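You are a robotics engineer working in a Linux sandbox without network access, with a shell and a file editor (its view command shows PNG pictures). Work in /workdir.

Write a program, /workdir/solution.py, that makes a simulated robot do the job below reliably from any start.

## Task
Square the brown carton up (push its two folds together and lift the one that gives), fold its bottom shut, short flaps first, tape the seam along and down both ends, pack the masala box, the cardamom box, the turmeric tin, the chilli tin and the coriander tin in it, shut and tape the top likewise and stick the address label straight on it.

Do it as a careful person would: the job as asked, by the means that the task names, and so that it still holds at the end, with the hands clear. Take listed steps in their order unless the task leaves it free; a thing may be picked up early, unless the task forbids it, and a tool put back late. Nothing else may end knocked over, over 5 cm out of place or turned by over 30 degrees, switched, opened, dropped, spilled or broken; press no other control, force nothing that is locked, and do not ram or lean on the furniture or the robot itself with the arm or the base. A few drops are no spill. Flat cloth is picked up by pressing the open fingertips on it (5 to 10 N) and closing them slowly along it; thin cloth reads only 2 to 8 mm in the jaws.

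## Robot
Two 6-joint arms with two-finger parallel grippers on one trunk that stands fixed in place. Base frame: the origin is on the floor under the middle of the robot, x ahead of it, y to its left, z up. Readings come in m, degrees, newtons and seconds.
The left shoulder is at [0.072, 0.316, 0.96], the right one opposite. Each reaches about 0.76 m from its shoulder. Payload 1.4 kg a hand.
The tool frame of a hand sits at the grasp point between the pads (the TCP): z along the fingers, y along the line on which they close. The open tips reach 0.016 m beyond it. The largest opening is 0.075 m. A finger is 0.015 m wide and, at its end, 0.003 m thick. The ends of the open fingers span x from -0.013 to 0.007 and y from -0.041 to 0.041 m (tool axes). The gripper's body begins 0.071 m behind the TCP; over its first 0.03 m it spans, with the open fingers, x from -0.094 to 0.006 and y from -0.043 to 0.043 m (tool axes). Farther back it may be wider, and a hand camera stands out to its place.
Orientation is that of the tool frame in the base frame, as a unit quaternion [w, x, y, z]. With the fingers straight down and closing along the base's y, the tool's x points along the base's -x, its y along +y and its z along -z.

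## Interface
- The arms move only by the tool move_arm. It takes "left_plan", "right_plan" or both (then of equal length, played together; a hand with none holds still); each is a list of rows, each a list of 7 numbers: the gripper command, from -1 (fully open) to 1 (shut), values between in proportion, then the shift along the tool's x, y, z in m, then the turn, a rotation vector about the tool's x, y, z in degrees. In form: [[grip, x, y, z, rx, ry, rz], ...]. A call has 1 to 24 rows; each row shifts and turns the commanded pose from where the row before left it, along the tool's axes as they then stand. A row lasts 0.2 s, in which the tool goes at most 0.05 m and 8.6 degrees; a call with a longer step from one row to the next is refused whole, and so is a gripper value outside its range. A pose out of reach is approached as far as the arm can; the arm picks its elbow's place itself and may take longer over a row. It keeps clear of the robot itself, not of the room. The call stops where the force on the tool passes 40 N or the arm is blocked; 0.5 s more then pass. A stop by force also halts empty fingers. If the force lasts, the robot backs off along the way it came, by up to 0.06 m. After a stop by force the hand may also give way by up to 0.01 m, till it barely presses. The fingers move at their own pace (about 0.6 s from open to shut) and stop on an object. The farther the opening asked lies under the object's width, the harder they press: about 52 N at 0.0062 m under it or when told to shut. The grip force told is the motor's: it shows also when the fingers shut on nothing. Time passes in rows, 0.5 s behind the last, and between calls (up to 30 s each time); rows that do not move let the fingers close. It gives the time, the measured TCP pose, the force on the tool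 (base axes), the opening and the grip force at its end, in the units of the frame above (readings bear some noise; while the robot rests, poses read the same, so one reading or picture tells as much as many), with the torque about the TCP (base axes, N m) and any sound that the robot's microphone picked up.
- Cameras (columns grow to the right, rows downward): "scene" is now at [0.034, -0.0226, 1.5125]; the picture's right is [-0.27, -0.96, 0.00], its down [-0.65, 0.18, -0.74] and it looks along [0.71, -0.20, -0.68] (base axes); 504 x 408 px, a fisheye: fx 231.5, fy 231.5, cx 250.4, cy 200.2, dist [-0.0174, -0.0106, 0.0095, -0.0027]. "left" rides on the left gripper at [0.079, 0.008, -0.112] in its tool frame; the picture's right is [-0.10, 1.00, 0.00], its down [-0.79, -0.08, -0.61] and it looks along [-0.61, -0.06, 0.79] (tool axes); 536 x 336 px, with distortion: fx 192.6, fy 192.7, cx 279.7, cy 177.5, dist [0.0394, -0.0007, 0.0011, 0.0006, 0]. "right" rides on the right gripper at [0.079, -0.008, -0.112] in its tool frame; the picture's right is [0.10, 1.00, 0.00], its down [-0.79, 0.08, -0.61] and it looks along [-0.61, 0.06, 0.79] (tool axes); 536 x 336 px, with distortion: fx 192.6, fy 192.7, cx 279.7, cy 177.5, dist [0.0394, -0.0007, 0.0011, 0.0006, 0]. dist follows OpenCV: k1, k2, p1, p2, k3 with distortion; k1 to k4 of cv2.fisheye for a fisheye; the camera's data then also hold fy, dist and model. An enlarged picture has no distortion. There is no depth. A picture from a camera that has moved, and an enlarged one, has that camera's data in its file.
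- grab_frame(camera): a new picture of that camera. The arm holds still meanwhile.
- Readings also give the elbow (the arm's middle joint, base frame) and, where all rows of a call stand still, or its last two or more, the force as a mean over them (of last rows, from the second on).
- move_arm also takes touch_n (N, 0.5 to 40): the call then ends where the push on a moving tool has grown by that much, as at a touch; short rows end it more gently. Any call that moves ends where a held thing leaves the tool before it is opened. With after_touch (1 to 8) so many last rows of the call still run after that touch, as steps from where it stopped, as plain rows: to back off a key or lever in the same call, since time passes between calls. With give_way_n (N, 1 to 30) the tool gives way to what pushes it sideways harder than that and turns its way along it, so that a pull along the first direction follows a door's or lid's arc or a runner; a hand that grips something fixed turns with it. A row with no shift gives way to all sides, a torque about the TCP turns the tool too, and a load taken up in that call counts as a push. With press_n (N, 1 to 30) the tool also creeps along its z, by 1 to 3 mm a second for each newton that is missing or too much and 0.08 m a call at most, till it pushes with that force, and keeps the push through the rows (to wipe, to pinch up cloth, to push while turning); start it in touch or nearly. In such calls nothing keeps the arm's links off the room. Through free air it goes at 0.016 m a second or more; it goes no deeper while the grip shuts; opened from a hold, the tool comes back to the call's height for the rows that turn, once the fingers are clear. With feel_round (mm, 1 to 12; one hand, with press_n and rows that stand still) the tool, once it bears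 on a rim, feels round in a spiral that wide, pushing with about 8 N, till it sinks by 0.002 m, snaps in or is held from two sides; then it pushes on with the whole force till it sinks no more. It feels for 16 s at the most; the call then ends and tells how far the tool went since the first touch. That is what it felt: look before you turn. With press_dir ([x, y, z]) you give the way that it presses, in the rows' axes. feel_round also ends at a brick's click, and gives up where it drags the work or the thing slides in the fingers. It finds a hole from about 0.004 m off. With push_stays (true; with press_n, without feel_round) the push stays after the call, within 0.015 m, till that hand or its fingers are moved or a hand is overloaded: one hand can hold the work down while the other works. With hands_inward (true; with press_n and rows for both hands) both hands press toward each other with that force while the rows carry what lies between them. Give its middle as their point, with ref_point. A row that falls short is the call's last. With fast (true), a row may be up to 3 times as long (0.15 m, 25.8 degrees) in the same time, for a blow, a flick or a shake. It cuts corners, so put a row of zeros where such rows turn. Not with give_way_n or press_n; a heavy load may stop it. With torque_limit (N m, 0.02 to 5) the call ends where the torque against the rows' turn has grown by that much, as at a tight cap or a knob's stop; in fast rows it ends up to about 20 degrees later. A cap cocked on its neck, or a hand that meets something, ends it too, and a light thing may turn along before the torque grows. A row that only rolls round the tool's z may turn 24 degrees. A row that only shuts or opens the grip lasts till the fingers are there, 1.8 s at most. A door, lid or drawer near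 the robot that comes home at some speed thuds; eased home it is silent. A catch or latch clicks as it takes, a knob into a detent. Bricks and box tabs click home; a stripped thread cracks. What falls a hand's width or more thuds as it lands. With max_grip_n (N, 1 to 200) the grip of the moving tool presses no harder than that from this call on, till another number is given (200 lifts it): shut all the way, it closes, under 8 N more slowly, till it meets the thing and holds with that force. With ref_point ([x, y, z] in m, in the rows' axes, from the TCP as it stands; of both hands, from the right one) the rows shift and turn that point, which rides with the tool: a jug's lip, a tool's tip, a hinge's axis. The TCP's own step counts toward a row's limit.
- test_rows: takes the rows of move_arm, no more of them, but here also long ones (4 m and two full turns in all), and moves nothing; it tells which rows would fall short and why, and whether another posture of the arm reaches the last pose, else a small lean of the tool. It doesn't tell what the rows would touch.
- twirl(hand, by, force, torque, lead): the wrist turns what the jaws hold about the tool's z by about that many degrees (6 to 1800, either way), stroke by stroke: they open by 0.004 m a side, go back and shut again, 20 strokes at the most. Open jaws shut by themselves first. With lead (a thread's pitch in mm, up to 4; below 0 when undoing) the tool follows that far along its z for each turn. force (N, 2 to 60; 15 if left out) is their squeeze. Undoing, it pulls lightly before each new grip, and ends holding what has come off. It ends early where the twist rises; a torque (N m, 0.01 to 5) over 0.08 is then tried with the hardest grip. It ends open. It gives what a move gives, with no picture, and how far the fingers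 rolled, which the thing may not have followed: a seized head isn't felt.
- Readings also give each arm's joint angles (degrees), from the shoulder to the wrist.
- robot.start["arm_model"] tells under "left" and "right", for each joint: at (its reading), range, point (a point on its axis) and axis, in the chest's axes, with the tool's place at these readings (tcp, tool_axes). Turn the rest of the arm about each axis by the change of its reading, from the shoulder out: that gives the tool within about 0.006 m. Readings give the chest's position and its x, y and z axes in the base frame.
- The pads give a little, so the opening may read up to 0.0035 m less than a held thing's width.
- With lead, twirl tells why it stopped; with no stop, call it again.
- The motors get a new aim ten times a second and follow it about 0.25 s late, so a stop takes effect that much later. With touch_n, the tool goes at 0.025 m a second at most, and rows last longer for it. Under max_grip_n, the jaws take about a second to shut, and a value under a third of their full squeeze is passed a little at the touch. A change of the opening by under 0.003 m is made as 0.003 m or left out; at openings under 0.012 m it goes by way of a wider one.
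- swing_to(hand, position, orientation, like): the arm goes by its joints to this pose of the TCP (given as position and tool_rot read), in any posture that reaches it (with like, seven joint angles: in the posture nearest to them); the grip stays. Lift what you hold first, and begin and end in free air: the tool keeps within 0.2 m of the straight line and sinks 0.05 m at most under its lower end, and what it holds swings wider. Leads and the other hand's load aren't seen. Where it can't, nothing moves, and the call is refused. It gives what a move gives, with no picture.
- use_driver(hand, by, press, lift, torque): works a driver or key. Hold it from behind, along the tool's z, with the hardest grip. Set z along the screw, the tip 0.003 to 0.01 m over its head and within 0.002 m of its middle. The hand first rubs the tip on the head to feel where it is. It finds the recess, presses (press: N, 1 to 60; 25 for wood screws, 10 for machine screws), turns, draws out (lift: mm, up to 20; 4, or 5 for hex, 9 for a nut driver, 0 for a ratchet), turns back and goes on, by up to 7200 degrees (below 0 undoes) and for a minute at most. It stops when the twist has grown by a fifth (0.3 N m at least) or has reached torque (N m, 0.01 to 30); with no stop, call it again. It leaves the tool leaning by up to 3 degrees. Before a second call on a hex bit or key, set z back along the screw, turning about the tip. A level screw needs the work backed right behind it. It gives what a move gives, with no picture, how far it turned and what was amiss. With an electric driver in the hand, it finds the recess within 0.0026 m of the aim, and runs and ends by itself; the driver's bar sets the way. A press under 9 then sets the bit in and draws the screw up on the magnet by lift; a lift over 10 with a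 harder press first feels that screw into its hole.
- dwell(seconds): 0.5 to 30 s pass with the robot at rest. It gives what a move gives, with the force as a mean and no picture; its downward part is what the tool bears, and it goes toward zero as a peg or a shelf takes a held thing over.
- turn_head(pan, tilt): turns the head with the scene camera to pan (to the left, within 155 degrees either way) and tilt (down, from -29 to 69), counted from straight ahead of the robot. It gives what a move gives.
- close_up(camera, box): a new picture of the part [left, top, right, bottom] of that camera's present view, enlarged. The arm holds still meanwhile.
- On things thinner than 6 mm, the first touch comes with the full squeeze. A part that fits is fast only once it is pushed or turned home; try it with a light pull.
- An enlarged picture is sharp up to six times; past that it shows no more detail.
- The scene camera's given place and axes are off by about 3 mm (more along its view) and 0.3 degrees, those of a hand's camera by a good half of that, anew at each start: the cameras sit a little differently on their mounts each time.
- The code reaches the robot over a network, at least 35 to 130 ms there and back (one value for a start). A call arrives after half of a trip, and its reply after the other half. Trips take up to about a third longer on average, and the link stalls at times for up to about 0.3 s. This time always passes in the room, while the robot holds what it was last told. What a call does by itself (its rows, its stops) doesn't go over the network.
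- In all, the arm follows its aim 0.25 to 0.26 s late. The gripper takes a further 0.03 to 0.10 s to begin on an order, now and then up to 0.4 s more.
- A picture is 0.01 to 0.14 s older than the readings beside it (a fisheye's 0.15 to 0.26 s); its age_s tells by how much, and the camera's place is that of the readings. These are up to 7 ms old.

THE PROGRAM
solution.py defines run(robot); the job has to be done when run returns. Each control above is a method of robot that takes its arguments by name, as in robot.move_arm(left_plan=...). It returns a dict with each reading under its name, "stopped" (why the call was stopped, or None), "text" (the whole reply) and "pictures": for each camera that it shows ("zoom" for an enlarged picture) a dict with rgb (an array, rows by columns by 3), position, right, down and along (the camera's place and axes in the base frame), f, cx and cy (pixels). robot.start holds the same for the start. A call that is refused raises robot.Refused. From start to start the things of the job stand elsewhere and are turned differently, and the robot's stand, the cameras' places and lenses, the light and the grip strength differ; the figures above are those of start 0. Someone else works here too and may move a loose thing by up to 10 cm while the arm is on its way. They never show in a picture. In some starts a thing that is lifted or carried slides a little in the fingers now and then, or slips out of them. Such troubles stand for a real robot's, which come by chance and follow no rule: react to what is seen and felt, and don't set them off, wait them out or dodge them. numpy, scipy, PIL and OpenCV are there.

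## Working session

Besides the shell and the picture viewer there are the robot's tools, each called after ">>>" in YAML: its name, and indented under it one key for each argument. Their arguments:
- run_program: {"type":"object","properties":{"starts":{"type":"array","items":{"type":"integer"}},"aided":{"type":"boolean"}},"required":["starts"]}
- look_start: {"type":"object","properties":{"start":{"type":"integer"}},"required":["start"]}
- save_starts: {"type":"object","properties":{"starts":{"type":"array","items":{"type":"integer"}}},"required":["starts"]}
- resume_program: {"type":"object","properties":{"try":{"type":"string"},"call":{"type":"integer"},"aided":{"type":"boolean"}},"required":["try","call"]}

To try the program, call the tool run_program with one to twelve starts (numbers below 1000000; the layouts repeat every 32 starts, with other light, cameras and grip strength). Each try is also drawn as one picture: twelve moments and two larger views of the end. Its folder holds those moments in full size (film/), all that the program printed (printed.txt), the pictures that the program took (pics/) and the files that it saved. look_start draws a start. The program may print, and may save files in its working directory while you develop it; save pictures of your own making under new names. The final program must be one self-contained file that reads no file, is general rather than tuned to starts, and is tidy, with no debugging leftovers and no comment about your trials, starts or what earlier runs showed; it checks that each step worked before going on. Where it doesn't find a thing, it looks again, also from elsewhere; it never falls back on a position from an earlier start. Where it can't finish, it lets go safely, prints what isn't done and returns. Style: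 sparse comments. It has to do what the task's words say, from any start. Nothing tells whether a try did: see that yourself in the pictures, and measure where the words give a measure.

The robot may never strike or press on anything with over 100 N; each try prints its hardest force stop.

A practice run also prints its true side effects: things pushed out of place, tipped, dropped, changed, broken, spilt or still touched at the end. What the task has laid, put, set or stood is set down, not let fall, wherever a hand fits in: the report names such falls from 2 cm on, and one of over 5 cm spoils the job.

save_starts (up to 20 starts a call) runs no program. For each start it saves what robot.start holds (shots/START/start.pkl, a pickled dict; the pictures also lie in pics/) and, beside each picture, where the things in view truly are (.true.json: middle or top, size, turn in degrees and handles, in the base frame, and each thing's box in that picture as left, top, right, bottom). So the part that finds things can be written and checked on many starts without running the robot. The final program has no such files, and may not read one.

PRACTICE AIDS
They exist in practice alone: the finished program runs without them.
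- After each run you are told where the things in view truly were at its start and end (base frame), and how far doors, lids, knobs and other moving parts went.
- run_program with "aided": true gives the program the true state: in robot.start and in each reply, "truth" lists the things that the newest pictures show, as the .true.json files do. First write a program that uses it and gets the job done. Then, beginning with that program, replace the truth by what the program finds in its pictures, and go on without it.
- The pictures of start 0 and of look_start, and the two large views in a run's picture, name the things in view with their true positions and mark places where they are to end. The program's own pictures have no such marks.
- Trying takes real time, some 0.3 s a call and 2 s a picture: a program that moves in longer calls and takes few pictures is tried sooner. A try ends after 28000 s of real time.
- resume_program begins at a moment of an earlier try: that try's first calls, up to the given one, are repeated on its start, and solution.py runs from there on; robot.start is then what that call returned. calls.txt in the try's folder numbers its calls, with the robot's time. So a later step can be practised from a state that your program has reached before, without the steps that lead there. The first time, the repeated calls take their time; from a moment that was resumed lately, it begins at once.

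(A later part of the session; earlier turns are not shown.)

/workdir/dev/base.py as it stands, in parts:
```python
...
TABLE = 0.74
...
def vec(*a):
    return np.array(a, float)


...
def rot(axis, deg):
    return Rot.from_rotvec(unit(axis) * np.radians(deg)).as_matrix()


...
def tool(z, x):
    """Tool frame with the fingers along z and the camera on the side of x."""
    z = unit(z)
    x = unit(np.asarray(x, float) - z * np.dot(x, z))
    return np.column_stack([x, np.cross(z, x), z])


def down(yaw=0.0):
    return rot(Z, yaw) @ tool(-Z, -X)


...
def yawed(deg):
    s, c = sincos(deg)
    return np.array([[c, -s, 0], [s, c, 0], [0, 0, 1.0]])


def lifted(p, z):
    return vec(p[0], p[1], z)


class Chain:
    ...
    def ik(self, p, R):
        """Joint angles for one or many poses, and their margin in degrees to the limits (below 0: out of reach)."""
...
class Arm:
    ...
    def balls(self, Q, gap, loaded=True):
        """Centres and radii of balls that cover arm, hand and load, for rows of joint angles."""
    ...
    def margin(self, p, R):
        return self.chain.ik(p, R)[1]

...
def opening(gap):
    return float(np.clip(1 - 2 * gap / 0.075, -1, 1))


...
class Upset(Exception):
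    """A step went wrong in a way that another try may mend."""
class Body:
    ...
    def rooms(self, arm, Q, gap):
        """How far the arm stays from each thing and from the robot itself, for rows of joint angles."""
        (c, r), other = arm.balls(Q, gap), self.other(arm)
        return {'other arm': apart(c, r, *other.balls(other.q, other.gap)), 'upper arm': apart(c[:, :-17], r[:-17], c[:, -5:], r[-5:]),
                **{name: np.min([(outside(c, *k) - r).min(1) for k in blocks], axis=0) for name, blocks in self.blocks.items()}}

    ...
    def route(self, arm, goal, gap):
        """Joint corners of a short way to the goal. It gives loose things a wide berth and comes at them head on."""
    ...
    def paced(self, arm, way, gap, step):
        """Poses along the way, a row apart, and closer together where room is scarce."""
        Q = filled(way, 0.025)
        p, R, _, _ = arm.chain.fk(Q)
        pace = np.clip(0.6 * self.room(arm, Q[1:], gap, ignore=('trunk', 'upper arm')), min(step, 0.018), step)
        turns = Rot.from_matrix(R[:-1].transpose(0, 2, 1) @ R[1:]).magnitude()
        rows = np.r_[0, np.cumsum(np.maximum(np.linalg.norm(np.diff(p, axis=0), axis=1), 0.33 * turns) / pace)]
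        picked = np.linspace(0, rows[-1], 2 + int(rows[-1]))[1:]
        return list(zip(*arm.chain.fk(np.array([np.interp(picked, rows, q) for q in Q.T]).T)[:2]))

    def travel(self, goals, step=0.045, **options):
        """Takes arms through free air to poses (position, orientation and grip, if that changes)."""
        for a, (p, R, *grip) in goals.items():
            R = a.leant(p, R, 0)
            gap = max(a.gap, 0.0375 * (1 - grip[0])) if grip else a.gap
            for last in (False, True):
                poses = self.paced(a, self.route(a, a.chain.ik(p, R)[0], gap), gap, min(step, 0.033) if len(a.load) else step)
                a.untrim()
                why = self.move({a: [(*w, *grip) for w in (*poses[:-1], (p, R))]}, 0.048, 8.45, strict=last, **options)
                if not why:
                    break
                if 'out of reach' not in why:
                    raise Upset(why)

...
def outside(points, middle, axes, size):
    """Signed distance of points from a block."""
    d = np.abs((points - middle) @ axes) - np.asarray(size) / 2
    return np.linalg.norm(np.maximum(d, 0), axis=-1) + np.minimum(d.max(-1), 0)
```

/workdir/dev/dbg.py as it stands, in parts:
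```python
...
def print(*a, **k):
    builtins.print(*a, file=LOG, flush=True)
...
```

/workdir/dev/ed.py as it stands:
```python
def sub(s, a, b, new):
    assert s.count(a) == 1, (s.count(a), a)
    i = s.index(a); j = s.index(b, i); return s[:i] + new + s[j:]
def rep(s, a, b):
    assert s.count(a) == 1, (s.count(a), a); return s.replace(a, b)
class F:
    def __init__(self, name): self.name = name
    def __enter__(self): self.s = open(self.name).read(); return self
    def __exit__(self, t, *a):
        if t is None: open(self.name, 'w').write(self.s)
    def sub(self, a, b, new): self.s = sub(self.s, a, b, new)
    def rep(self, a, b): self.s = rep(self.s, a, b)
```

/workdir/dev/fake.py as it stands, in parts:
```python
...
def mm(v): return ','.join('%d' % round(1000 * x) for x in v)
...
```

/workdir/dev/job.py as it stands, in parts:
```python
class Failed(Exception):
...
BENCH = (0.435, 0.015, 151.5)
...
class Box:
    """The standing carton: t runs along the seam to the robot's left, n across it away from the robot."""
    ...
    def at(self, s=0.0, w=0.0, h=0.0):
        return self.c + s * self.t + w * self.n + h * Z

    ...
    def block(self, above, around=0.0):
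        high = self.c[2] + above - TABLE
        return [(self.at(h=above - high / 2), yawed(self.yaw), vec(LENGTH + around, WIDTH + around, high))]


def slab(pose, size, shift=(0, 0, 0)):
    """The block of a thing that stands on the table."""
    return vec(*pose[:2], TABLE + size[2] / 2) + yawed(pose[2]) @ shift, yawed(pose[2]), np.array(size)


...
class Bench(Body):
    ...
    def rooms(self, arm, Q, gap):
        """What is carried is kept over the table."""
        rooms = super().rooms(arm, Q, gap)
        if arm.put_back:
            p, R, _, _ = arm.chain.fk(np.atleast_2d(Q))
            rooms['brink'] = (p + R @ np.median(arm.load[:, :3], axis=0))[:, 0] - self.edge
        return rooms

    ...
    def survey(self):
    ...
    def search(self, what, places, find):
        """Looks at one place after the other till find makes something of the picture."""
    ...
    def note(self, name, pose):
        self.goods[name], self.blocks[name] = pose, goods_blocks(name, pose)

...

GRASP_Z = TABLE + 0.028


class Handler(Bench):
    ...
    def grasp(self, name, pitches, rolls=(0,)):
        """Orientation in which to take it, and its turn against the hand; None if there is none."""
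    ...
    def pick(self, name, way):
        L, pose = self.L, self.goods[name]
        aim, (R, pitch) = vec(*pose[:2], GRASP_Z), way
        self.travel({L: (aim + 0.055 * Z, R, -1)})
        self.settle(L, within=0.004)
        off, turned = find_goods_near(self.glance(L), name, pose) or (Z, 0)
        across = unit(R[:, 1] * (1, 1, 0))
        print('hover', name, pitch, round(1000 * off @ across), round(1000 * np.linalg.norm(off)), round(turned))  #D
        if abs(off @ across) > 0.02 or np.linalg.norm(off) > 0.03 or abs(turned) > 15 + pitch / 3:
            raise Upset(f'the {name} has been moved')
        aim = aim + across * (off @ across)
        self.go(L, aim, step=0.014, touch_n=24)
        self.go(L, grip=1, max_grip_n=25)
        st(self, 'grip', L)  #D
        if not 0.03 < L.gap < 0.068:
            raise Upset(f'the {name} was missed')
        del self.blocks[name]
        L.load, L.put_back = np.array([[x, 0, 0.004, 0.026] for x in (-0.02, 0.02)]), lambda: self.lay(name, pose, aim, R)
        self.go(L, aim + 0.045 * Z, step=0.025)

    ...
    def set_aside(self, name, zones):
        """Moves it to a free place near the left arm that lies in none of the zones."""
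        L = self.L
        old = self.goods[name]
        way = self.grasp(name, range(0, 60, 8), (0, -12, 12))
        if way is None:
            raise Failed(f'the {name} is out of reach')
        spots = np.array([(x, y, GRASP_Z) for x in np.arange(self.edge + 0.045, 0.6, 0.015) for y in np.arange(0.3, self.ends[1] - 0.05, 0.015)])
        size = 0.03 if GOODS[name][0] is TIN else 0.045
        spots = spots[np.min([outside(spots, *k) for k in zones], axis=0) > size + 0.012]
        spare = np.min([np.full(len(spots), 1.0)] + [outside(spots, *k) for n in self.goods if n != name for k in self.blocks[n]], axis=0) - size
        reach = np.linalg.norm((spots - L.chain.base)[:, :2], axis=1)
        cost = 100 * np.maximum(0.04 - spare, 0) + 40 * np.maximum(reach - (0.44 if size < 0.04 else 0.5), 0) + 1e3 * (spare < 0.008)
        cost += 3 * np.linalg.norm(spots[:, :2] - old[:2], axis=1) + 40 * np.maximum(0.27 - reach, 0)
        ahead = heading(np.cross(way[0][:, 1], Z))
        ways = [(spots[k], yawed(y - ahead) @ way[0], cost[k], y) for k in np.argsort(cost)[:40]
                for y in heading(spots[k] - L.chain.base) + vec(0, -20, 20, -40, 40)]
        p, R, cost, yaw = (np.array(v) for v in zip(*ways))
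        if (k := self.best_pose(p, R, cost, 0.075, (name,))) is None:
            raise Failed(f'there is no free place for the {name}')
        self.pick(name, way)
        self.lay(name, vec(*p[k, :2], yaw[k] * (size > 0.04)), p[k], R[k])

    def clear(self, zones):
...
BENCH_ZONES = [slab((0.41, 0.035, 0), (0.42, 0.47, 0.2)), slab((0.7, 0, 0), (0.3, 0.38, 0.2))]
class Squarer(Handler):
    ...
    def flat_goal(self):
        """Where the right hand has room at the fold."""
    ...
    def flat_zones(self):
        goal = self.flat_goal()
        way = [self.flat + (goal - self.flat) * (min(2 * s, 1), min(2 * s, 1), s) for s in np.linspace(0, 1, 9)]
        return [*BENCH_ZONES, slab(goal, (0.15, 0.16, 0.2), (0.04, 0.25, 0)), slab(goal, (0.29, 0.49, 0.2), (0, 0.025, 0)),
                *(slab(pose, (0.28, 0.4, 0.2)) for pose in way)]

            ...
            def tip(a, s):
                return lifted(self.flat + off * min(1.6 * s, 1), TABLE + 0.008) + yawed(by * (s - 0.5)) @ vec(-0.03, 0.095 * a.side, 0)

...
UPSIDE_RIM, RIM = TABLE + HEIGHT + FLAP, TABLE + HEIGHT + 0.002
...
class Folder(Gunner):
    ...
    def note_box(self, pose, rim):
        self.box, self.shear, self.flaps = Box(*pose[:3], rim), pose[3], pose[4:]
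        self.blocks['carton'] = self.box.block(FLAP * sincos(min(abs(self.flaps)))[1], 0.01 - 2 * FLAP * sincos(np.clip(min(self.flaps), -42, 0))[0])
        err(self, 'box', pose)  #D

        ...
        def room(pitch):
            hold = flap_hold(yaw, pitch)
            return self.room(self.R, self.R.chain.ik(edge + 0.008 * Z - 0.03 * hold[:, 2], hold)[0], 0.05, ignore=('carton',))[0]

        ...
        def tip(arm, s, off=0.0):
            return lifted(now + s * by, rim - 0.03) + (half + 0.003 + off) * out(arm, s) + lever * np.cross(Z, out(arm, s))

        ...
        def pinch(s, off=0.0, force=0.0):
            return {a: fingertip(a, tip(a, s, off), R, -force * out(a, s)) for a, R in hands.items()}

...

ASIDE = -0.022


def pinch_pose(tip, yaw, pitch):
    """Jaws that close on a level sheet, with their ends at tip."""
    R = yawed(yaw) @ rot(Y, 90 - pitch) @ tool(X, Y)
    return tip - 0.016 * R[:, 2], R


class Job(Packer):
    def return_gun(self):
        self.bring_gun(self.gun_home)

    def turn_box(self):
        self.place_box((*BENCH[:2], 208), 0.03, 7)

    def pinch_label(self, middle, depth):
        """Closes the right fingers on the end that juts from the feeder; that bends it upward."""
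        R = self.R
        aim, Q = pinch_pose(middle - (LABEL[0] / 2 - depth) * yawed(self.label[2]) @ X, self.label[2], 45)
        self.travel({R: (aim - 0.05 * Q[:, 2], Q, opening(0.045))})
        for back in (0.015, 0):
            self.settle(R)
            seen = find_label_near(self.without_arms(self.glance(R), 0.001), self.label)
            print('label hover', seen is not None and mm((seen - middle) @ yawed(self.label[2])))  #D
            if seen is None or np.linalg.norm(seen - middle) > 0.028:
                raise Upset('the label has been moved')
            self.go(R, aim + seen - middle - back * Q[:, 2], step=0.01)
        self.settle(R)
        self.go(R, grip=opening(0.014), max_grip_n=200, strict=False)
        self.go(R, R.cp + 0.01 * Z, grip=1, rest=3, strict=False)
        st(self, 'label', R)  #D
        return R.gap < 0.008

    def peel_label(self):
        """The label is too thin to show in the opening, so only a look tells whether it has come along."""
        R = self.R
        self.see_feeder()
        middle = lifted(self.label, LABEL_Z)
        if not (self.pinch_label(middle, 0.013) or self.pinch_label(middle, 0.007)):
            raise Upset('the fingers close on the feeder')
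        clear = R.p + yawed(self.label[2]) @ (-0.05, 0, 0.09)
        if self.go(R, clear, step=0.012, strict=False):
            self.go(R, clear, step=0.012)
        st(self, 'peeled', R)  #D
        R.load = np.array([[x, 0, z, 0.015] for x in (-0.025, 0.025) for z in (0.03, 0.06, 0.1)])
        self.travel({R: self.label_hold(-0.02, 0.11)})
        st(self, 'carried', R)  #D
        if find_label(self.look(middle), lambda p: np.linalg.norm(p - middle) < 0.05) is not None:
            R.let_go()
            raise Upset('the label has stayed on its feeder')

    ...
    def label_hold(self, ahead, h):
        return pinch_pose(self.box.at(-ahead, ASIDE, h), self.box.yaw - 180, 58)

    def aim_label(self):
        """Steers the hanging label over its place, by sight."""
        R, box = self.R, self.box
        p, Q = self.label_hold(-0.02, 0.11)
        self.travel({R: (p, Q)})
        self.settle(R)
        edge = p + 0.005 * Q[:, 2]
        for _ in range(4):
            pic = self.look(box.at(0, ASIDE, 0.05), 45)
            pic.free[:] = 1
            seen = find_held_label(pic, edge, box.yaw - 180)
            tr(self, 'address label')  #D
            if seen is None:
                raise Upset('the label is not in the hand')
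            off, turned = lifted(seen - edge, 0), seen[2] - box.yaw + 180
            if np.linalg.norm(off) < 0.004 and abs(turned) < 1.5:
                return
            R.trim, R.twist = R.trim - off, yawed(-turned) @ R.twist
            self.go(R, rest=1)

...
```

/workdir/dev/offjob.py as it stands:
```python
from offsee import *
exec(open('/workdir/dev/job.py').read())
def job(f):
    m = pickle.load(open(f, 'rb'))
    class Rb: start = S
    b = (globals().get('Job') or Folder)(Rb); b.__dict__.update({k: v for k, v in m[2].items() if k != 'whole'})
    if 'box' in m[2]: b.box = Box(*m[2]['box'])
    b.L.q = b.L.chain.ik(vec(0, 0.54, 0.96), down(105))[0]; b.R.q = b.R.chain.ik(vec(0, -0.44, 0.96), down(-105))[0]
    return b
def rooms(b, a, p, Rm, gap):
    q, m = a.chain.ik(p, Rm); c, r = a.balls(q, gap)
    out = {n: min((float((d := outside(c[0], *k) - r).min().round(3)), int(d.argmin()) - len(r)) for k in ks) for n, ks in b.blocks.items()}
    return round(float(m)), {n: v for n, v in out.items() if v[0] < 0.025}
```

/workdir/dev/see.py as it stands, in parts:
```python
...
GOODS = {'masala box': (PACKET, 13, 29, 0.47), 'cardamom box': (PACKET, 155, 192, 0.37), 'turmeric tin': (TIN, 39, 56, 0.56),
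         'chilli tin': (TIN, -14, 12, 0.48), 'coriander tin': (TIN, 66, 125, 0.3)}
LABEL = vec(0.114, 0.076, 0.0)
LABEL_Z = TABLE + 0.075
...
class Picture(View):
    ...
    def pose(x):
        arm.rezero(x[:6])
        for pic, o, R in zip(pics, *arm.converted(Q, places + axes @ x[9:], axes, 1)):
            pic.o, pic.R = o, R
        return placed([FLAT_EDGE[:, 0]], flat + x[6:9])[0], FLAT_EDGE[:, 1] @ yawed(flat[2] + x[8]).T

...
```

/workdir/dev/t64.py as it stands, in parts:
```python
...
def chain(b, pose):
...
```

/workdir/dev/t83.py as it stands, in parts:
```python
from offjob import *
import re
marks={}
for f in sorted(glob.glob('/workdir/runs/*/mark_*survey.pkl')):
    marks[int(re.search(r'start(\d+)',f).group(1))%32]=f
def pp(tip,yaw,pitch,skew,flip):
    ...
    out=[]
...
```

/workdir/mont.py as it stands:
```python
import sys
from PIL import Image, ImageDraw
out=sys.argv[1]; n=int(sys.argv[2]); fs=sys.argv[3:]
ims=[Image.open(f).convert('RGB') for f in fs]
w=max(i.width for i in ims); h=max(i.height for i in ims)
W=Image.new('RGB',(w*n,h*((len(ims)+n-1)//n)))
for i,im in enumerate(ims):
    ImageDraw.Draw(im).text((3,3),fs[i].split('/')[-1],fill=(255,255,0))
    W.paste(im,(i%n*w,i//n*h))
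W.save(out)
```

```bash
cd /workdir/dev; cat > t84.py <<'EOF'
from t83 import *
for s in (29,21):
    b=job(marks[s]); b.blocks['trunk']=Body(b.robot).blocks['trunk']; b.box=Box(*BENCH[:2],208,RIM); b.blocks['carton']=b.box.block(0)
    for flip in (1,-1):
      for pitch in (25,35,45,60,75,90):
       out=[]
       for skew in (-90,-75,-60,-45,-30,-15,0,15,30,45,60,75,90):
        aim,Q=pp(lifted(b.label,LABEL_Z)-(0.057-0.013)*yawed(b.label[2])@X,b.label[2],pitch,skew,flip)
        P=np.array([aim,aim-0.03*Q[:,2]])
        q,m=b.R.chain.ik(P,np.array([Q]*2))
        if m.min()<0: continue
        rr={k:v.min() for k,v in b.rooms(b.R,q,0.045).items()}; rf=rr.pop('feeder'); k=min(rr,key=rr.get)
        c,r=b.R.balls(q,0.045); ball=(outside(c,*b.blocks['trunk'][1])-r).min(0).argmin()-len(r)
        out.append(f"s{skew}:{m.min():.0f}/{1000*rr[k]:.0f}{k[:2]}{ball}/{1000*rf:.0f}")
       print(s,flip,pitch,' '.join(out))
b.box=Box(*BENCH[:2],208,RIM)
for flip in (1,-1):
  for skew in (-45,-30,0,30,45):
    print('hold',flip,skew,[(y,round(b.R.margin(*pp(Box(*BENCH[:2],y,RIM).at(0.044,ASIDE,0.024),y-180,58,skew,flip))),round(b.R.margin(*pp(Box(*BENCH[:2],y,RIM).at(0.02,ASIDE,0.11),y-180,58,skew,flip)))) for y in (150,170,190,208,225,240)])
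EOF
python3 t84.py
```

```text
29 1 25 s-15:7/-12tr-57/8 s0:9/-16tr-61/8 s15:16/-13tr-65/8 s30:26/-10tr-69/7 s45:38/1tr-30/1 s60:22/9wa-30/-10 s75:4/-20wa-1/-17
29 1 35 s0:0/-25tr-61/7 s15:9/-20tr-67/6 s30:21/-18tr-71/5 s45:36/-1tr-30/2 s60:23/11wa-22/-6 s75:4/-20wa-1/-17
29 1 45 s15:3/-31tr-35/3 s30:18/-19tr-30/2 s45:32/-1tr-20/-1 s60:22/0tr-22/-7 s75:2/-20wa-22/-12
29 1 60 s30:15/-25tr-19/-3 s45:23/-22tr-21/-6 s60:17/-21tr-22/-10
29 1 75 s-75:8/-3gu-52/-12 s-60:1/-30tr-17/-11 s30:11/-28tr-22/-9 s45:15/-25tr-22/-12 s60:9/-15tr-22/-17
29 1 90 s-75:6/-25ta-51/-18 s-60:17/-8tr-56/-17 s-45:16/-35tr-13/-16 s30:2/-8tr-68/-15 s45:7/-2tr-26/-19
29 -1 25 s-75:9/-23gu-1/-17 s-60:27/-16gu-1/-10 s-45:34/-0gu-1/1 s-30:22/24gu-26/7 s-15:13/15tr-26/8 s0:8/6tr-70/8 s15:8/-3tr-70/8
29 -1 35 s-75:8/-21gu-1/-17 s-60:28/-19gu-1/-6 s-45:31/-4gu-1/2 s-30:16/13tr-26/5 s-15:5/-5tr-26/6
29 -1 45 s-75:6/-24gu-1/-12 s-60:27/-19gu-22/-7 s-45:29/-5gu-22/-1 s-30:12/3tr-26/2
29 -1 60 s-75:3/-24gu-22/-14 s-60:23/-22tr-22/-10 s-45:21/-21tr-22/-6 s-30:8/-29tr-17/-3
29 -1 75 s-60:14/-19tr-22/-17 s-45:12/-25tr-22/-12 s-30:8/-44tr-17/-9 s60:3/-30tr-59/-11 s75:4/-21tr-57/-12
29 -1 90 
21 1 25 s-45:4/25tr-59/7 s-30:8/26tr-59/7 s-15:12/26tr-59/8 s0:19/27tr-1/8 s15:30/27tr-1/8 s30:42/5wa-1/7 s45:26/-30wa-1/1 s60:8/-46wa-1/-10
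21 1 35 s-15:2/5tr-40/6 s0:11/5tr-30/7 s15:24/8tr-30/6 s30:38/2wa-30/5 s45:28/-31wa-1/2 s60:9/-48wa-1/-6
21 1 45 s0:4/-9tr-30/5 s15:19/-5tr-30/3 s30:35/0wa-20/2 s45:28/-30wa-22/-1 s60:7/-51wa-1/-7
21 1 60 s15:14/-21tr-22/-1 s30:25/-18tr-22/-3 s45:24/-25wa-22/-6 s60:3/-56wa-22/-10
21 1 75 s-90:3/-21gu-1/-13 s-75:3/-15tr-17/-12 s15:12/-27tr-22/-7 s30:13/-28tr-22/-9 s45:12/-36wa-22/-12
21 1 90 s-90:4/-25ta-51/-19 s-75:16/-18ta-51/-18 s-60:1/-8tr-56/-17 s30:3/-9wa-26/-15
21 -1 25 s-75:22/-7ta-1/-17 s-60:28/-1gu-1/-10 s-45:22/27gu-1/1 s-30:13/27tr-1/7 s-15:9/27tr-26/8 s0:10/27tr-51/8
21 -1 35 s-75:20/-7ta-1/-17 s-60:24/-5gu-1/-6 s-45:17/12tr-17/2 s-30:6/15tr-26/5 s0:1/4tr-51/7
21 -1 45 s-75:18/-8ta-22/-12 s-60:20/-8gu-22/-7 s-45:13/-11tr-17/-1
21 -1 60 s-75:14/-13ta-22/-14 s-60:13/-22tr-22/-10 s-45:7/-35tr-17/-6
21 -1 75 s-75:8/-20ta-22/-21 s-60:6/-19tr-22/-17 s60:4/-23wa-54/-11
21 -1 90 
hold 1 -45 [(150, -53, -61), (170, -38, -53), (190, -55, -61), (208, -14, -10), (225, 23, 23), (240, 29, 38)]
hold 1 -30 [(150, -43, -51), (170, -44, -49), (190, -33, -27), (208, 7, 9), (225, 29, 29), (240, 30, 41)]
hold 1 0 [(150, -54, -60), (170, -27, -21), (190, 5, 7), (208, 24, 24), (225, 35, 38), (240, 47, 45)]
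hold 1 30 [(150, -22, -18), (170, 1, 3), (190, 18, 18), (208, 34, 33), (225, 35, 36), (240, 27, 27)]
hold 1 45 [(150, -9, -7), (170, 6, 7), (190, 20, 21), (208, 33, 33), (225, 21, 22), (240, 14, 0)]
hold -1 -45 [(150, -48, -55), (170, -39, -46), (190, -3, -23), (208, 21, 21), (225, 31, 32), (240, 24, 25)]
hold -1 -30 [(150, -38, -44), (170, -22, -27), (190, 25, 24), (208, 33, 34), (225, 36, 35), (240, 22, 22)]
hold -1 0 [(150, 16, 9), (170, 34, 33), (190, 47, 44), (208, 34, 40), (225, 26, 26), (240, 12, 13)]
hold -1 30 [(150, 38, 40), (170, 37, 47), (190, 27, 39), (208, 28, 31), (225, 11, 12), (240, -18, -13)]
hold -1 45 [(150, 41, 46), (170, 27, 36), (190, 24, 35), (208, 25, 26), (225, -8, -4), (240, -52, -46)]
```

```bash
cd /workdir/dev; cp job.py old/job_c18a.py; python3 - <<'EOF'
from ed import *
with F('base.py') as f:
    f.rep("**{name: np.min([(outside(c, *k) - r).min(1) for k in blocks]","**{name: np.min([(outside(c, *k) - r)[:, :-2].min(1) for k in blocks]")
    f.rep("ignore=('trunk', 'upper arm'))","ignore=('upper arm',))")
    f.rep("""            for last in (False, True):
                poses = self.paced(a, self.route(a, a.chain.ik(p, R)[0], gap), gap,""","""            goal = a.chain.ik(p, R)[0]
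            if self.rooms(a, goal, gap)['trunk'][0] < -0.008:
                raise Upset(f'the {a.name} hand has no room beside the robot')
            for last in (False, True):
                poses = self.paced(a, self.route(a, goal, gap), gap,""")
with F('job.py') as f:
    f.sub("ASIDE = -0.022\n","class Job(","""ASIDE = -0.022
PINCHES = [(pitch, skew, side) for pitch in (45, 40, 35, 30) for skew in (0, 15, -15, 30, 38) for side in (1, -1)]
PEEL = vec(-0.04, 0, 0.09)


def pinch_pose(tip, yaw, pitch, skew=0, side=1):
    \"\"\"Jaws that close on a level sheet, with their ends at tip. Skew and the camera's side leave the plane of the pads as it is.\"\"\"
    R = yawed(yaw) @ rot(Y, 90 - pitch) @ yawed(skew * side) @ tool(X, side * Y)
    return tip - 0.016 * R[:, 2], R


""")
    f.rep("""    def pinch_label(self, middle, depth):""","""    def label_end(self, depth, pinch):
        return pinch_pose(lifted(self.label, LABEL_Z) - (LABEL[0] / 2 - depth) * yawed(self.label[2]) @ X, self.label[2], *pinch)

    def pinch_worth(self, pinch):
        pitch, skew, side = pinch
        p, Q = self.label_end(0.013, pinch)
        poses = [(p + d, Q) for d in (0, -0.04 * Q[:, 2], yawed(self.label[2]) @ PEEL)] + [pinch_pose(self.box.at(0.04, ASIDE, 0.03), self.box.yaw - 180, 58, skew, side)]
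        q, margin = self.R.chain.ik(*map(np.array, zip(*poses)))
        ease = min(margin.min() / 7, self.room(self.R, q, 0.045, ignore=('feeder', 'carton')).min() / 0.012, 1)
        return ease - (45 - pitch) / 40 - abs(skew) / 200 + side / 20

    def pinch_label(self, middle, depth):""")
    f.rep("""        aim, Q = pinch_pose(middle - (LABEL[0] / 2 - depth) * yawed(self.label[2]) @ X, self.label[2], 45)
        self.travel({R: (aim - 0.05 * Q[:, 2], Q, opening(0.045))})""","""        aim, Q = self.label_end(depth, self.pinch)
        self.travel({R: (aim - 0.04 * Q[:, 2], Q, opening(0.045))})""")
    f.rep("""        middle = lifted(self.label, LABEL_Z)
        if not""","""        middle, self.pinch = lifted(self.label, LABEL_Z), max(PINCHES, key=self.pinch_worth)
        print('pinch', self.pinch, round(self.pinch_worth(self.pinch), 2))  #D
        if not""")
    f.rep("yawed(self.label[2]) @ (-0.05, 0, 0.09)","yawed(self.label[2]) @ PEEL")
    f.rep("self.box.yaw - 180, 58)\n","self.box.yaw - 180, 58, *self.pinch[1:])\n")
    f.rep("edge = p + 0.005 * Q[:, 2]","edge = box.at(0.0293, ASIDE, 0.116)")
EOF
cat > t85.py <<'EOF'
from t83 import *
for s in sorted(marks):
    b=job(marks[s]); b.blocks['trunk']=Body(b.robot).blocks['trunk']; b.box=Box(*BENCH[:2],208,RIM); b.blocks['carton']=b.box.block(0)
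    for n in GOODS: b.blocks.pop(n,None)
    k=max(PINCHES,key=b.pinch_worth); print(s,k,round(b.pinch_worth(k),2),end='; ')
EOF
python3 t85.py; cd ..; for s in 128 129 127; do ./lg2 137 $s '== turn_box' 14; done; grep -n "def st" -A14 dev/dbg.py | head -30
```

```text
0 (45, 0, 1) 1.05; 1 (45, 0, 1) 1.05; 2 (45, 0, 1) 1.05; 3 (45, 0, 1) 1.05; 4 (45, 0, 1) 1.05; 5 (45, 0, 1) 1.05; 6 (45, 0, 1) 1.05; 7 (45, 0, 1) 1.05; 8 (45, 0, 1) 1.05; 9 (45, 15, 1) 0.98; 10 (45, 0, 1) 1.05; 11 (45, 0, 1) 1.05; 12 (45, 0, 1) 1.05; 13 (45, 0, 1) 1.05; 14 (45, 0, 1) 1.05; 15 (45, 0, 1) 1.05; 16 (45, 0, 1) 1.05; 17 (45, 0, 1) 1.05; 18 (45, 0, 1) 1.05; 19 (45, 0, 1) 1.05; 20 (45, 0, 1) 1.05; 21 (30, 0, 1) 0.68; 22 (45, 0, 1) 1.05; 23 (45, 0, 1) 1.05; 24 (45, -15, 1) 0.98; 25 (45, 0, 1) 1.05; 26 (45, 0, 1) 1.05; 27 (45, 15, 1) 0.98; 28 (45, 0, 1) 1.05; 29 (30, 30, -1) 0.42; 30 (45, 15, 1) 0.98; 31 (45, 0, 1) 1.05; == turn_box @800 t=1739 cpu=177
label hover -1,-1,-2
label hover -1,-1,-2
 [t=1756.5] STOP stopped in row 2 (right hand): the force on the tool passed its limit at 52 N 
 label r t1756 363,-426,838 e 0,0,0 F 0,-1,4 gap 0.4
 peeled r t1759 318,-409,924 e 2,-2,-4 F 1,1,-3 gap 0.4
 carried r t1763 410,-31,957 e -8,0,-4 F -3,-2,0 gap 0.4
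== take_label @821 t=1764 cpu=179
 T: address label 452,-7,926/-58/44
 T: address label 458,-8,926/-58/44
 dab l t1787 449,13,860 e 0,-10,14 F -2,2,14 gap 30.0
seen box 433,6 213,0,90,90,90,90 err 2,2 0.3 90
label 8,-28 -2.5 0.97
 T: address label 443,-22,845/-59/0 bc 390,68/33
== turn_box @686 t=1512 cpu=139
label hover -1,4,-1
label hover 0,4,-2
 [t=1523.6] STOP stopped in row 2 (right hand): the force on the tool passed its limit at 50 N 
 label r t1524 297,-417,838 e 0,0,0 F -4,2,9 gap 0.2
 peeled r t1526 248,-427,923 e 0,-3,-6 F 1,0,-2 gap 0.2
 carried r t1531 406,-21,948 e -6,-3,-13 F 1,0,2 gap 0.2
== take_label @702 t=1532 cpu=141
 T: address label 448,-1,925/-67/44
 T: address label 451,-4,926/-67/44
 dab l t1555 450,22,860 e 0,-5,12 F -3,3,14 gap 30.0
seen box 432,14 204,0,90,90,90,90 err 2,2 0.5 90
label 13,-23 -2.0 0.97
 T: address label 431,-15,845/-67/0 bc 399,82/24
== turn_box @641 t=1299 cpu=96
label hover 1,2,-7
label hover 1,3,-6
 label r t1311 388,-527,831 e 2,0,0 F -4,-1,2 gap 6.1
 peeled r t1314 342,-543,916 e 3,-4,-5 F 0,0,-2 gap 0.3
 carried r t1318 422,-50,957 e -1,-1,-5 F 0,-1,1 gap 0.3
== take_label @657 t=1320 cpu=97
 T: address label 462,-22,920/-56/45
 dab l t1340 457,-2,861 e 2,-7,15 F -6,5,14 gap 30.2
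seen box 439,-13 213,0,90,90,90,90 err 3,2 0.3 90
label 5,-22 0.4 0.96
 T: address label 447,-35,845/-56/0 bc 395,49/33
 dab l t1367 400,-35,860 e 3,-2,14 F -4,3,19 gap 29.9
 dab l t1374 428,-16,860 e 0,-3,14 F -6,4,20 gap 29.9
20:def st(b, tag, *arms):
21-    if tag in PEEK: b.look((arms or (b.R,))[0].p - 0.05 * Z, 85)
22-    for a in arms or (b.L, b.R):
23-        print('  ', tag, a.name[0], 't%.0f' % b.last['t'], mm(a.p), 'e', mm(a.p - a.cp), 'F', mm(a.force / 1000), 'gap %.1f' % (1000 * a.gap))
24-def tr(b, *keys):
25-    out = []
26-    for t in b.last.get('truth') or []:
27-        n = t['name'].replace('brown carton ', '')
28-        if 'now' in t and 'now' in keys and not (abs(t['now']) < 2.5 or 'wall' in n and abs(t['now'] - 90) < 3.5): out.append('%s=%.0f' % (''.join(w[0] for w in n.split()), t['now']))
29-        elif t['name'] in keys: out.append('%s %s/%.0f/%s' % (n, mm(t.get('centre', t.get('top'))), t.get('yaw'), t.get('tilt')))
30-    if out: print('   T:', ' '.join(sorted(out)))
31-def thing(b, name):
32-    for t in b.last.get('truth') or []:
33-        if t['name'] == name: return t
34-def err(b, name, pose):
--
129:def stages(b, names, last=None):
130-    done = resume(b)
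131-    for name in names[names.index(done) + 1 if done else 0:]:
132-        try: getattr(b, name.rstrip('0123456789'))()
133-        except (Failed, Upset) as e:
134-            builtins.print('FAILED', name, e); print('FAILED', name, e); b.look(vec(0.42, 0, 0.8), 110); tr(b, 'now', 'brown carton'); return
135-        mark(b, name)
136-        if name == last: return
```

```bash
cd /workdir; ./lg2 137 126 . 40 'reached'; python3 mont.py /tmp/m.png 3 $(ls runs/137_start126/*see_goods.png | head -1) $(ls runs/137_start126/*stages.png | tail -1) runs/137_start126/p001*.png
```

```text
table 0.193 [-0.752 0.652] [ 0.668 -0.132 0.312] [-3.9 0.7 1.4 2.3 -2.2 8.2]
seen flat 380,-49 -7 err 0,0 0.3 None
seen flat 380,-49 -7 err 0,0 0.2 None
zeros left [-0.64 0.06 0.05 0.91 -0.17 5.17] [-0.2 0.1 -0.4 -0.7 1.2 1.5] 203 0.78
seen flat 380,-49 -7 err 0,0 0.3 None
zeros right [-0.12 -0.04 0.06 0.58 2.22 -0.86] [-0.3 0.6 -0.3 1.2 3.5 0.8] 194 0.83
== survey @28 t=56 cpu=7
seen flat 380,-49 -7 err 0,0 0.3 None
hover chilli tin 0 1 3 0
 grip l t68 466,326,768 e 4,1,0 F -2,0,2 gap 52.2
 put l t73 462,374,768 e -1,-1,3 F 0,1,5 gap 52.2
hover masala box 0 4 7 -2
 grip l t85 334,303,767 e 1,0,-1 F -1,0,2 gap 46.8
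 put l t93 340,390,768 e -3,0,1 F 0,1,6 gap 46.8
hover cardamom box 0 3 3 -2
 grip l t103 471,219,770 e 0,-1,2 F -3,0,1 gap 46.5
 put l t113 478,494,769 e 0,-1,10 F -4,-2,6 gap 46.5
hover coriander tin 32 -1 3 0
 grip l t126 606,46,771 e 4,-1,3 F 0,0,2 gap 52.2
 put l t136 367,498,769 e 9,3,4 F -4,-2,8 gap 52.2
FAILED square the turmeric tin is out of reach
```

View /tmp/m.png

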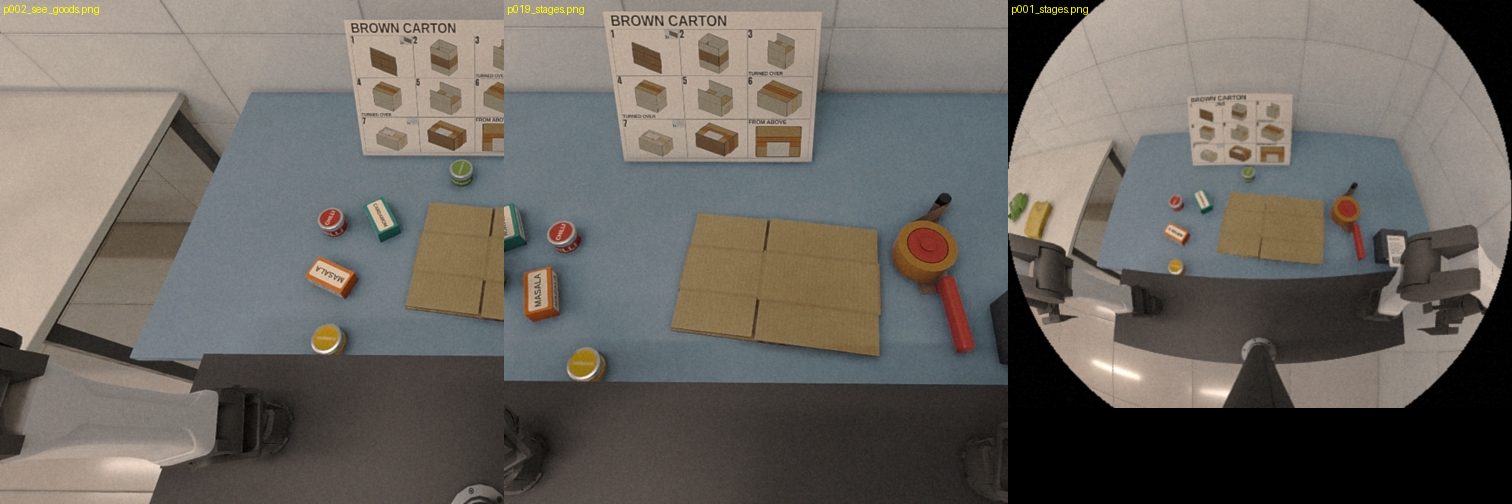

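```bash
cd /workdir/dev; cat > t86.py <<'EOF'
from t83 import *
b=job(marks[30]); L=b.L
for xy in (b.goods['turmeric tin'][:2],):
  p=vec(*xy,GRASP_Z); print(p)
  for a in (-32,-24,-16,-8,0,8,16,24):
    out=[]
    for y in range(-180,180,15):
        R=yawed(y)@rot(Y,-a)@down()
        q,m=L.chain.ik(np.array([p,p+0.055*Z]),np.array([R,R]))
        r=b.room(L,q,0.075,ignore=('table',*GOODS))
        if m.min()>4 and r.min()>0: out.append(f'{y}:{m.min():.0f}/{1000*r.min():.0f}')
    print(a,' '.join(out))
for s in sorted(marks):
    b=job(marks[s]); print(s,round(b.edge,2),[(n[:3],p.round(2).tolist()) for n,p in b.goods.items() if p[0]<0.3 or np.linalg.norm(p[:2]-(0.06,0.3))>0.62],end='; ')
EOF
python3 t86.py
```

```text
[0.207 0.278 0.768]
-32 -60:34/5 -45:31/18 -30:29/29 -15:28/29 0:28/29 15:30/29 30:32/29 45:35/18 60:37/5
-24 -60:36/2 -45:37/15 -30:35/13 -15:34/11 0:34/11 15:35/11 30:37/13 45:36/15 60:31/2
-16 -45:33/2 45:30/2
-8 
0 
8 
16 
24 
0 0.33 [('cor', [0.69, 0.11, 0.0])]; 1 0.23 []; 2 0.28 [('tur', [0.62, 0.59, 0.0])]; 3 0.28 []; 4 0.23 []; 5 0.28 [('cor', [0.72, 0.24, 0.0])]; 6 0.19 []; 7 0.23 []; 8 0.23 []; 9 0.19 [('tur', [0.23, 0.34, 0.0]), ('cor', [0.25, 0.47, 0.0])]; 10 0.19 [('chi', [0.29, 0.41, 0.0])]; 11 0.23 []; 12 0.28 [('chi', [0.66, 0.14, 0.0])]; 13 0.33 [('car', [0.7, 0.23, 126.88]), ('cor', [0.69, 0.04, 0.0])]; 14 0.33 []; 15 0.23 [('tur', [0.3, 0.35, 0.0])]; 16 0.33 [('car', [0.68, 0.34, 159.31]), ('cor', [0.65, 0.07, 0.0])]; 17 0.28 [('car', [0.7, 0.27, 60.0]), ('chi', [0.68, 0.16, 0.0])]; 18 0.28 []; 19 0.28 []; 20 0.23 [('tur', [0.68, 0.1, 0.0]), ('chi', [0.29, 0.36, 0.0])]; 21 0.19 [('cor', [0.25, 0.61, 0.0])]; 22 0.28 []; 23 0.19 [('tur', [0.27, 0.25, 0.0]), ('chi', [0.29, 0.4, 0.0])]; 24 0.19 [('chi', [0.25, 0.24, 0.0])]; 25 0.28 [('car',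 [0.67, 0.09, 29.38])]; 26 0.23 [('chi', [0.26, 0.3, 0.0])]; 27 0.23 []; 28 0.23 [('tur', [0.27, 0.37, 0.0])]; 29 0.19 [('tur', [0.25, 0.47, 0.0])]; 30 0.19 [('tur', [0.21, 0.28, 0.0])]; 31 0.28 [('tur', [0.68, 0.2, 0.0])]; 
```

```bash
cd /workdir/dev; python3 - <<'EOF'
from ed import *
with F('job.py') as f:
    f.rep("GRASP_Z = TABLE + 0.028\n","GRASP_Z = TABLE + 0.028\nANY_LEAN = (*range(0, 60, 8), -8, -16, -24, -32), (0, -12, 12)\n")
    f.s=f.s.replace("range(0, 60, 8), (0, -12, 12))","*ANY_LEAN)")
    f.rep("15 + pitch / 3","15 + abs(pitch) / 3")
EOF
grep -n ANY_LEAN job.py; cat fake.py; grep -l "fake" t*.py | tail -3
```

```text
272:ANY_LEAN = (*range(0, 60, 8), -8, -16, -24, -32), (0, -12, 12)
343:        way = self.grasp(name, *ANY_LEAN)
368:                self.set_aside(min(inside, key=lambda n: (self.grasp(n, *ANY_LEAN) is None, -self.goods[n][1])), zones)
import sys, time, pickle, glob
src = ''.join(open(f'/workdir/dev/{n}.py').read() for n in ('base', 'see', 'job'))
exec('\n'.join(l for l in src.split('\n') if not l.endswith('#D') or 'self.lack' in l))
np.set_printoptions(precision=3, suppress=True, linewidth=200)
def mm(v): return ','.join('%d' % round(1000 * x) for x in v)
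class Fake(Job):
    held = 0.003; rows = 0; quiet = 0.03
    def move(self, paths, step=0.035, turn=7.5, rest=0, strict=True, **o):
        for a, way in paths.items():
            for w in way:
                p, R, g = (old if new is None else new for old, new in zip((a.cp, a.cR, a.grip), (*w, None, None)))
                a.cp, a.cR, a.grip = p, a.leant(p, R, 0), g
            a.p, a.R = a.cp, a.cR; a.q = a.chain.ik(a.p, a.R)[0]; a.gap = max(0.0375 * (1 - a.grip), self.held)
    def route(self, arm, goal, gap):
        self.lack = 0, 0; t = time.process_time()
        way = super().route(arm, goal, gap); t = time.process_time() - t
        r = self.rooms(arm, filled(way, 0.03), gap)
        n = len(self.paced(arm, way, gap, 0.045)); self.rows += n
        near = {k: mm(v[[0, v.argmin(), -1]]) for k, v in r.items() if v.min() < (0.02 if k in FIXTURES else self.quiet)}
        if near or self.lack[1] > 40: print('  ', sys._getframe(2).f_code.co_name, arm.name[0], 'lack', mm(self.lack[:1]), self.lack[1], '%.1fs' % t, 'rows', n, near)
        return way
    def see_box(self, rim, flaps, near=None, span=45): self.note_box(vec(*self.box.c[:2], self.box.yaw, 0, *flaps), rim)
def job(f, shot=0):
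    m = pickle.load(open(glob.glob(f'/workdir/runs/{f}*.pkl')[0], 'rb'))
    class Rb: start = pickle.load(open(f'/workdir/shots/{shot}/start.pkl', 'rb'))
    b = Fake(Rb); b.__dict__.update({k: v for k, v in m[2].items() if k != 'whole'})
    if m[2].get('box'): b.box = Box(*m[2]['box'])
    b.note_card(*b.card); b.note_gun(b.gun)
    b.move({a: [(vec(0, 0.54 if a is b.L else -0.44, 0.96), down(105 * a.side), -1)] for a in (b.L, b.R)})
    return b
def do(b, name, *args):
    print(name, args)
    try: getattr(b, name)(*args)
    except (Upset, AttributeError) as e: print('   ', e)
    b.L.let_go(); b.R.let_go(); b.rest()
t72.py
```

```bash
cd /workdir/dev; cat > t87.py <<'EOF'
from fake import *
import re
from multiprocessing import Pool
marks={}
for f in sorted(glob.glob('/workdir/runs/*/mark_*survey.pkl')):
    marks[int(re.search(r'start(\d+)',f).group(1))%32]=f[14:-4]
def one(arg):
    s,seed=arg
    b=job(marks[s]); b.blocks['trunk']=Body(b.robot).blocks['trunk']; log=[]
    g=np.random.default_rng(seed)
    if seed:
        for n in GOODS: b.note(n,b.goods[n]+g.normal(0,1,3)*(0.004,0.004,2))
    def pick(name,way): log.append(f'{name[:3]}{way[1]}'); del b.blocks[name]
    def lay(name,pose,p,R): log.append('>'+mm(pose[:2])); b.note(name,pose)
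    b.pick,b.lay=pick,lay
    try:
        b.clear(b.flat_zones()); b.flat=b.flat_goal(); b.blocks['carton']=[slab(b.flat,(0.253,0.37,0.012))]; b.clear(b.flat_zones())
        b.note_box(vec(*BENCH,0,-38,-38,-38,-38),RIM); log.append('|')
        for name,pitch in zip(GOODS,(22,22,3,3,15)):
            pitches = sorted(range(0, pitch + 11, 4), key=lambda a: abs(a - pitch))
            if (way := b.grasp(name, pitches)) is None:
                b.set_aside(name, BENCH_ZONES)
                if (way := b.grasp(name, pitches)) is None: raise Failed(name+' upright')
            b.pick(name,way); del b.goods[name]
    except Failed as e: log.append('FAILED '+str(e))
    return s,seed,' '.join(log)
if __name__=='__main__':
    for s,seed,l in Pool(8).map(one,[(s,k) for s in range(32) for k in range(4)]):
        if 'FAILED' in l or (not seed and '-' in l): print(s,seed,l)
EOF
nproc; time python3 t87.py
```

```text
2
2 0 mas0 >371,525 cor0 >326,615 | mas20 FAILED there is no free place for the cardamom box
9 0 chi0 >388,420 car0 >508,435 mas-8 >418,540 | mas20 car20 tur0 chi4 cor16
30 0 chi0 >463,375 mas0 >343,390 tur-24 >268,480 car0 >478,495 cor32 >358,525 | mas20 car20 tur4 chi4 cor16
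real	3m50.169s
user	6m35.203s
sys	0m47.014s
```

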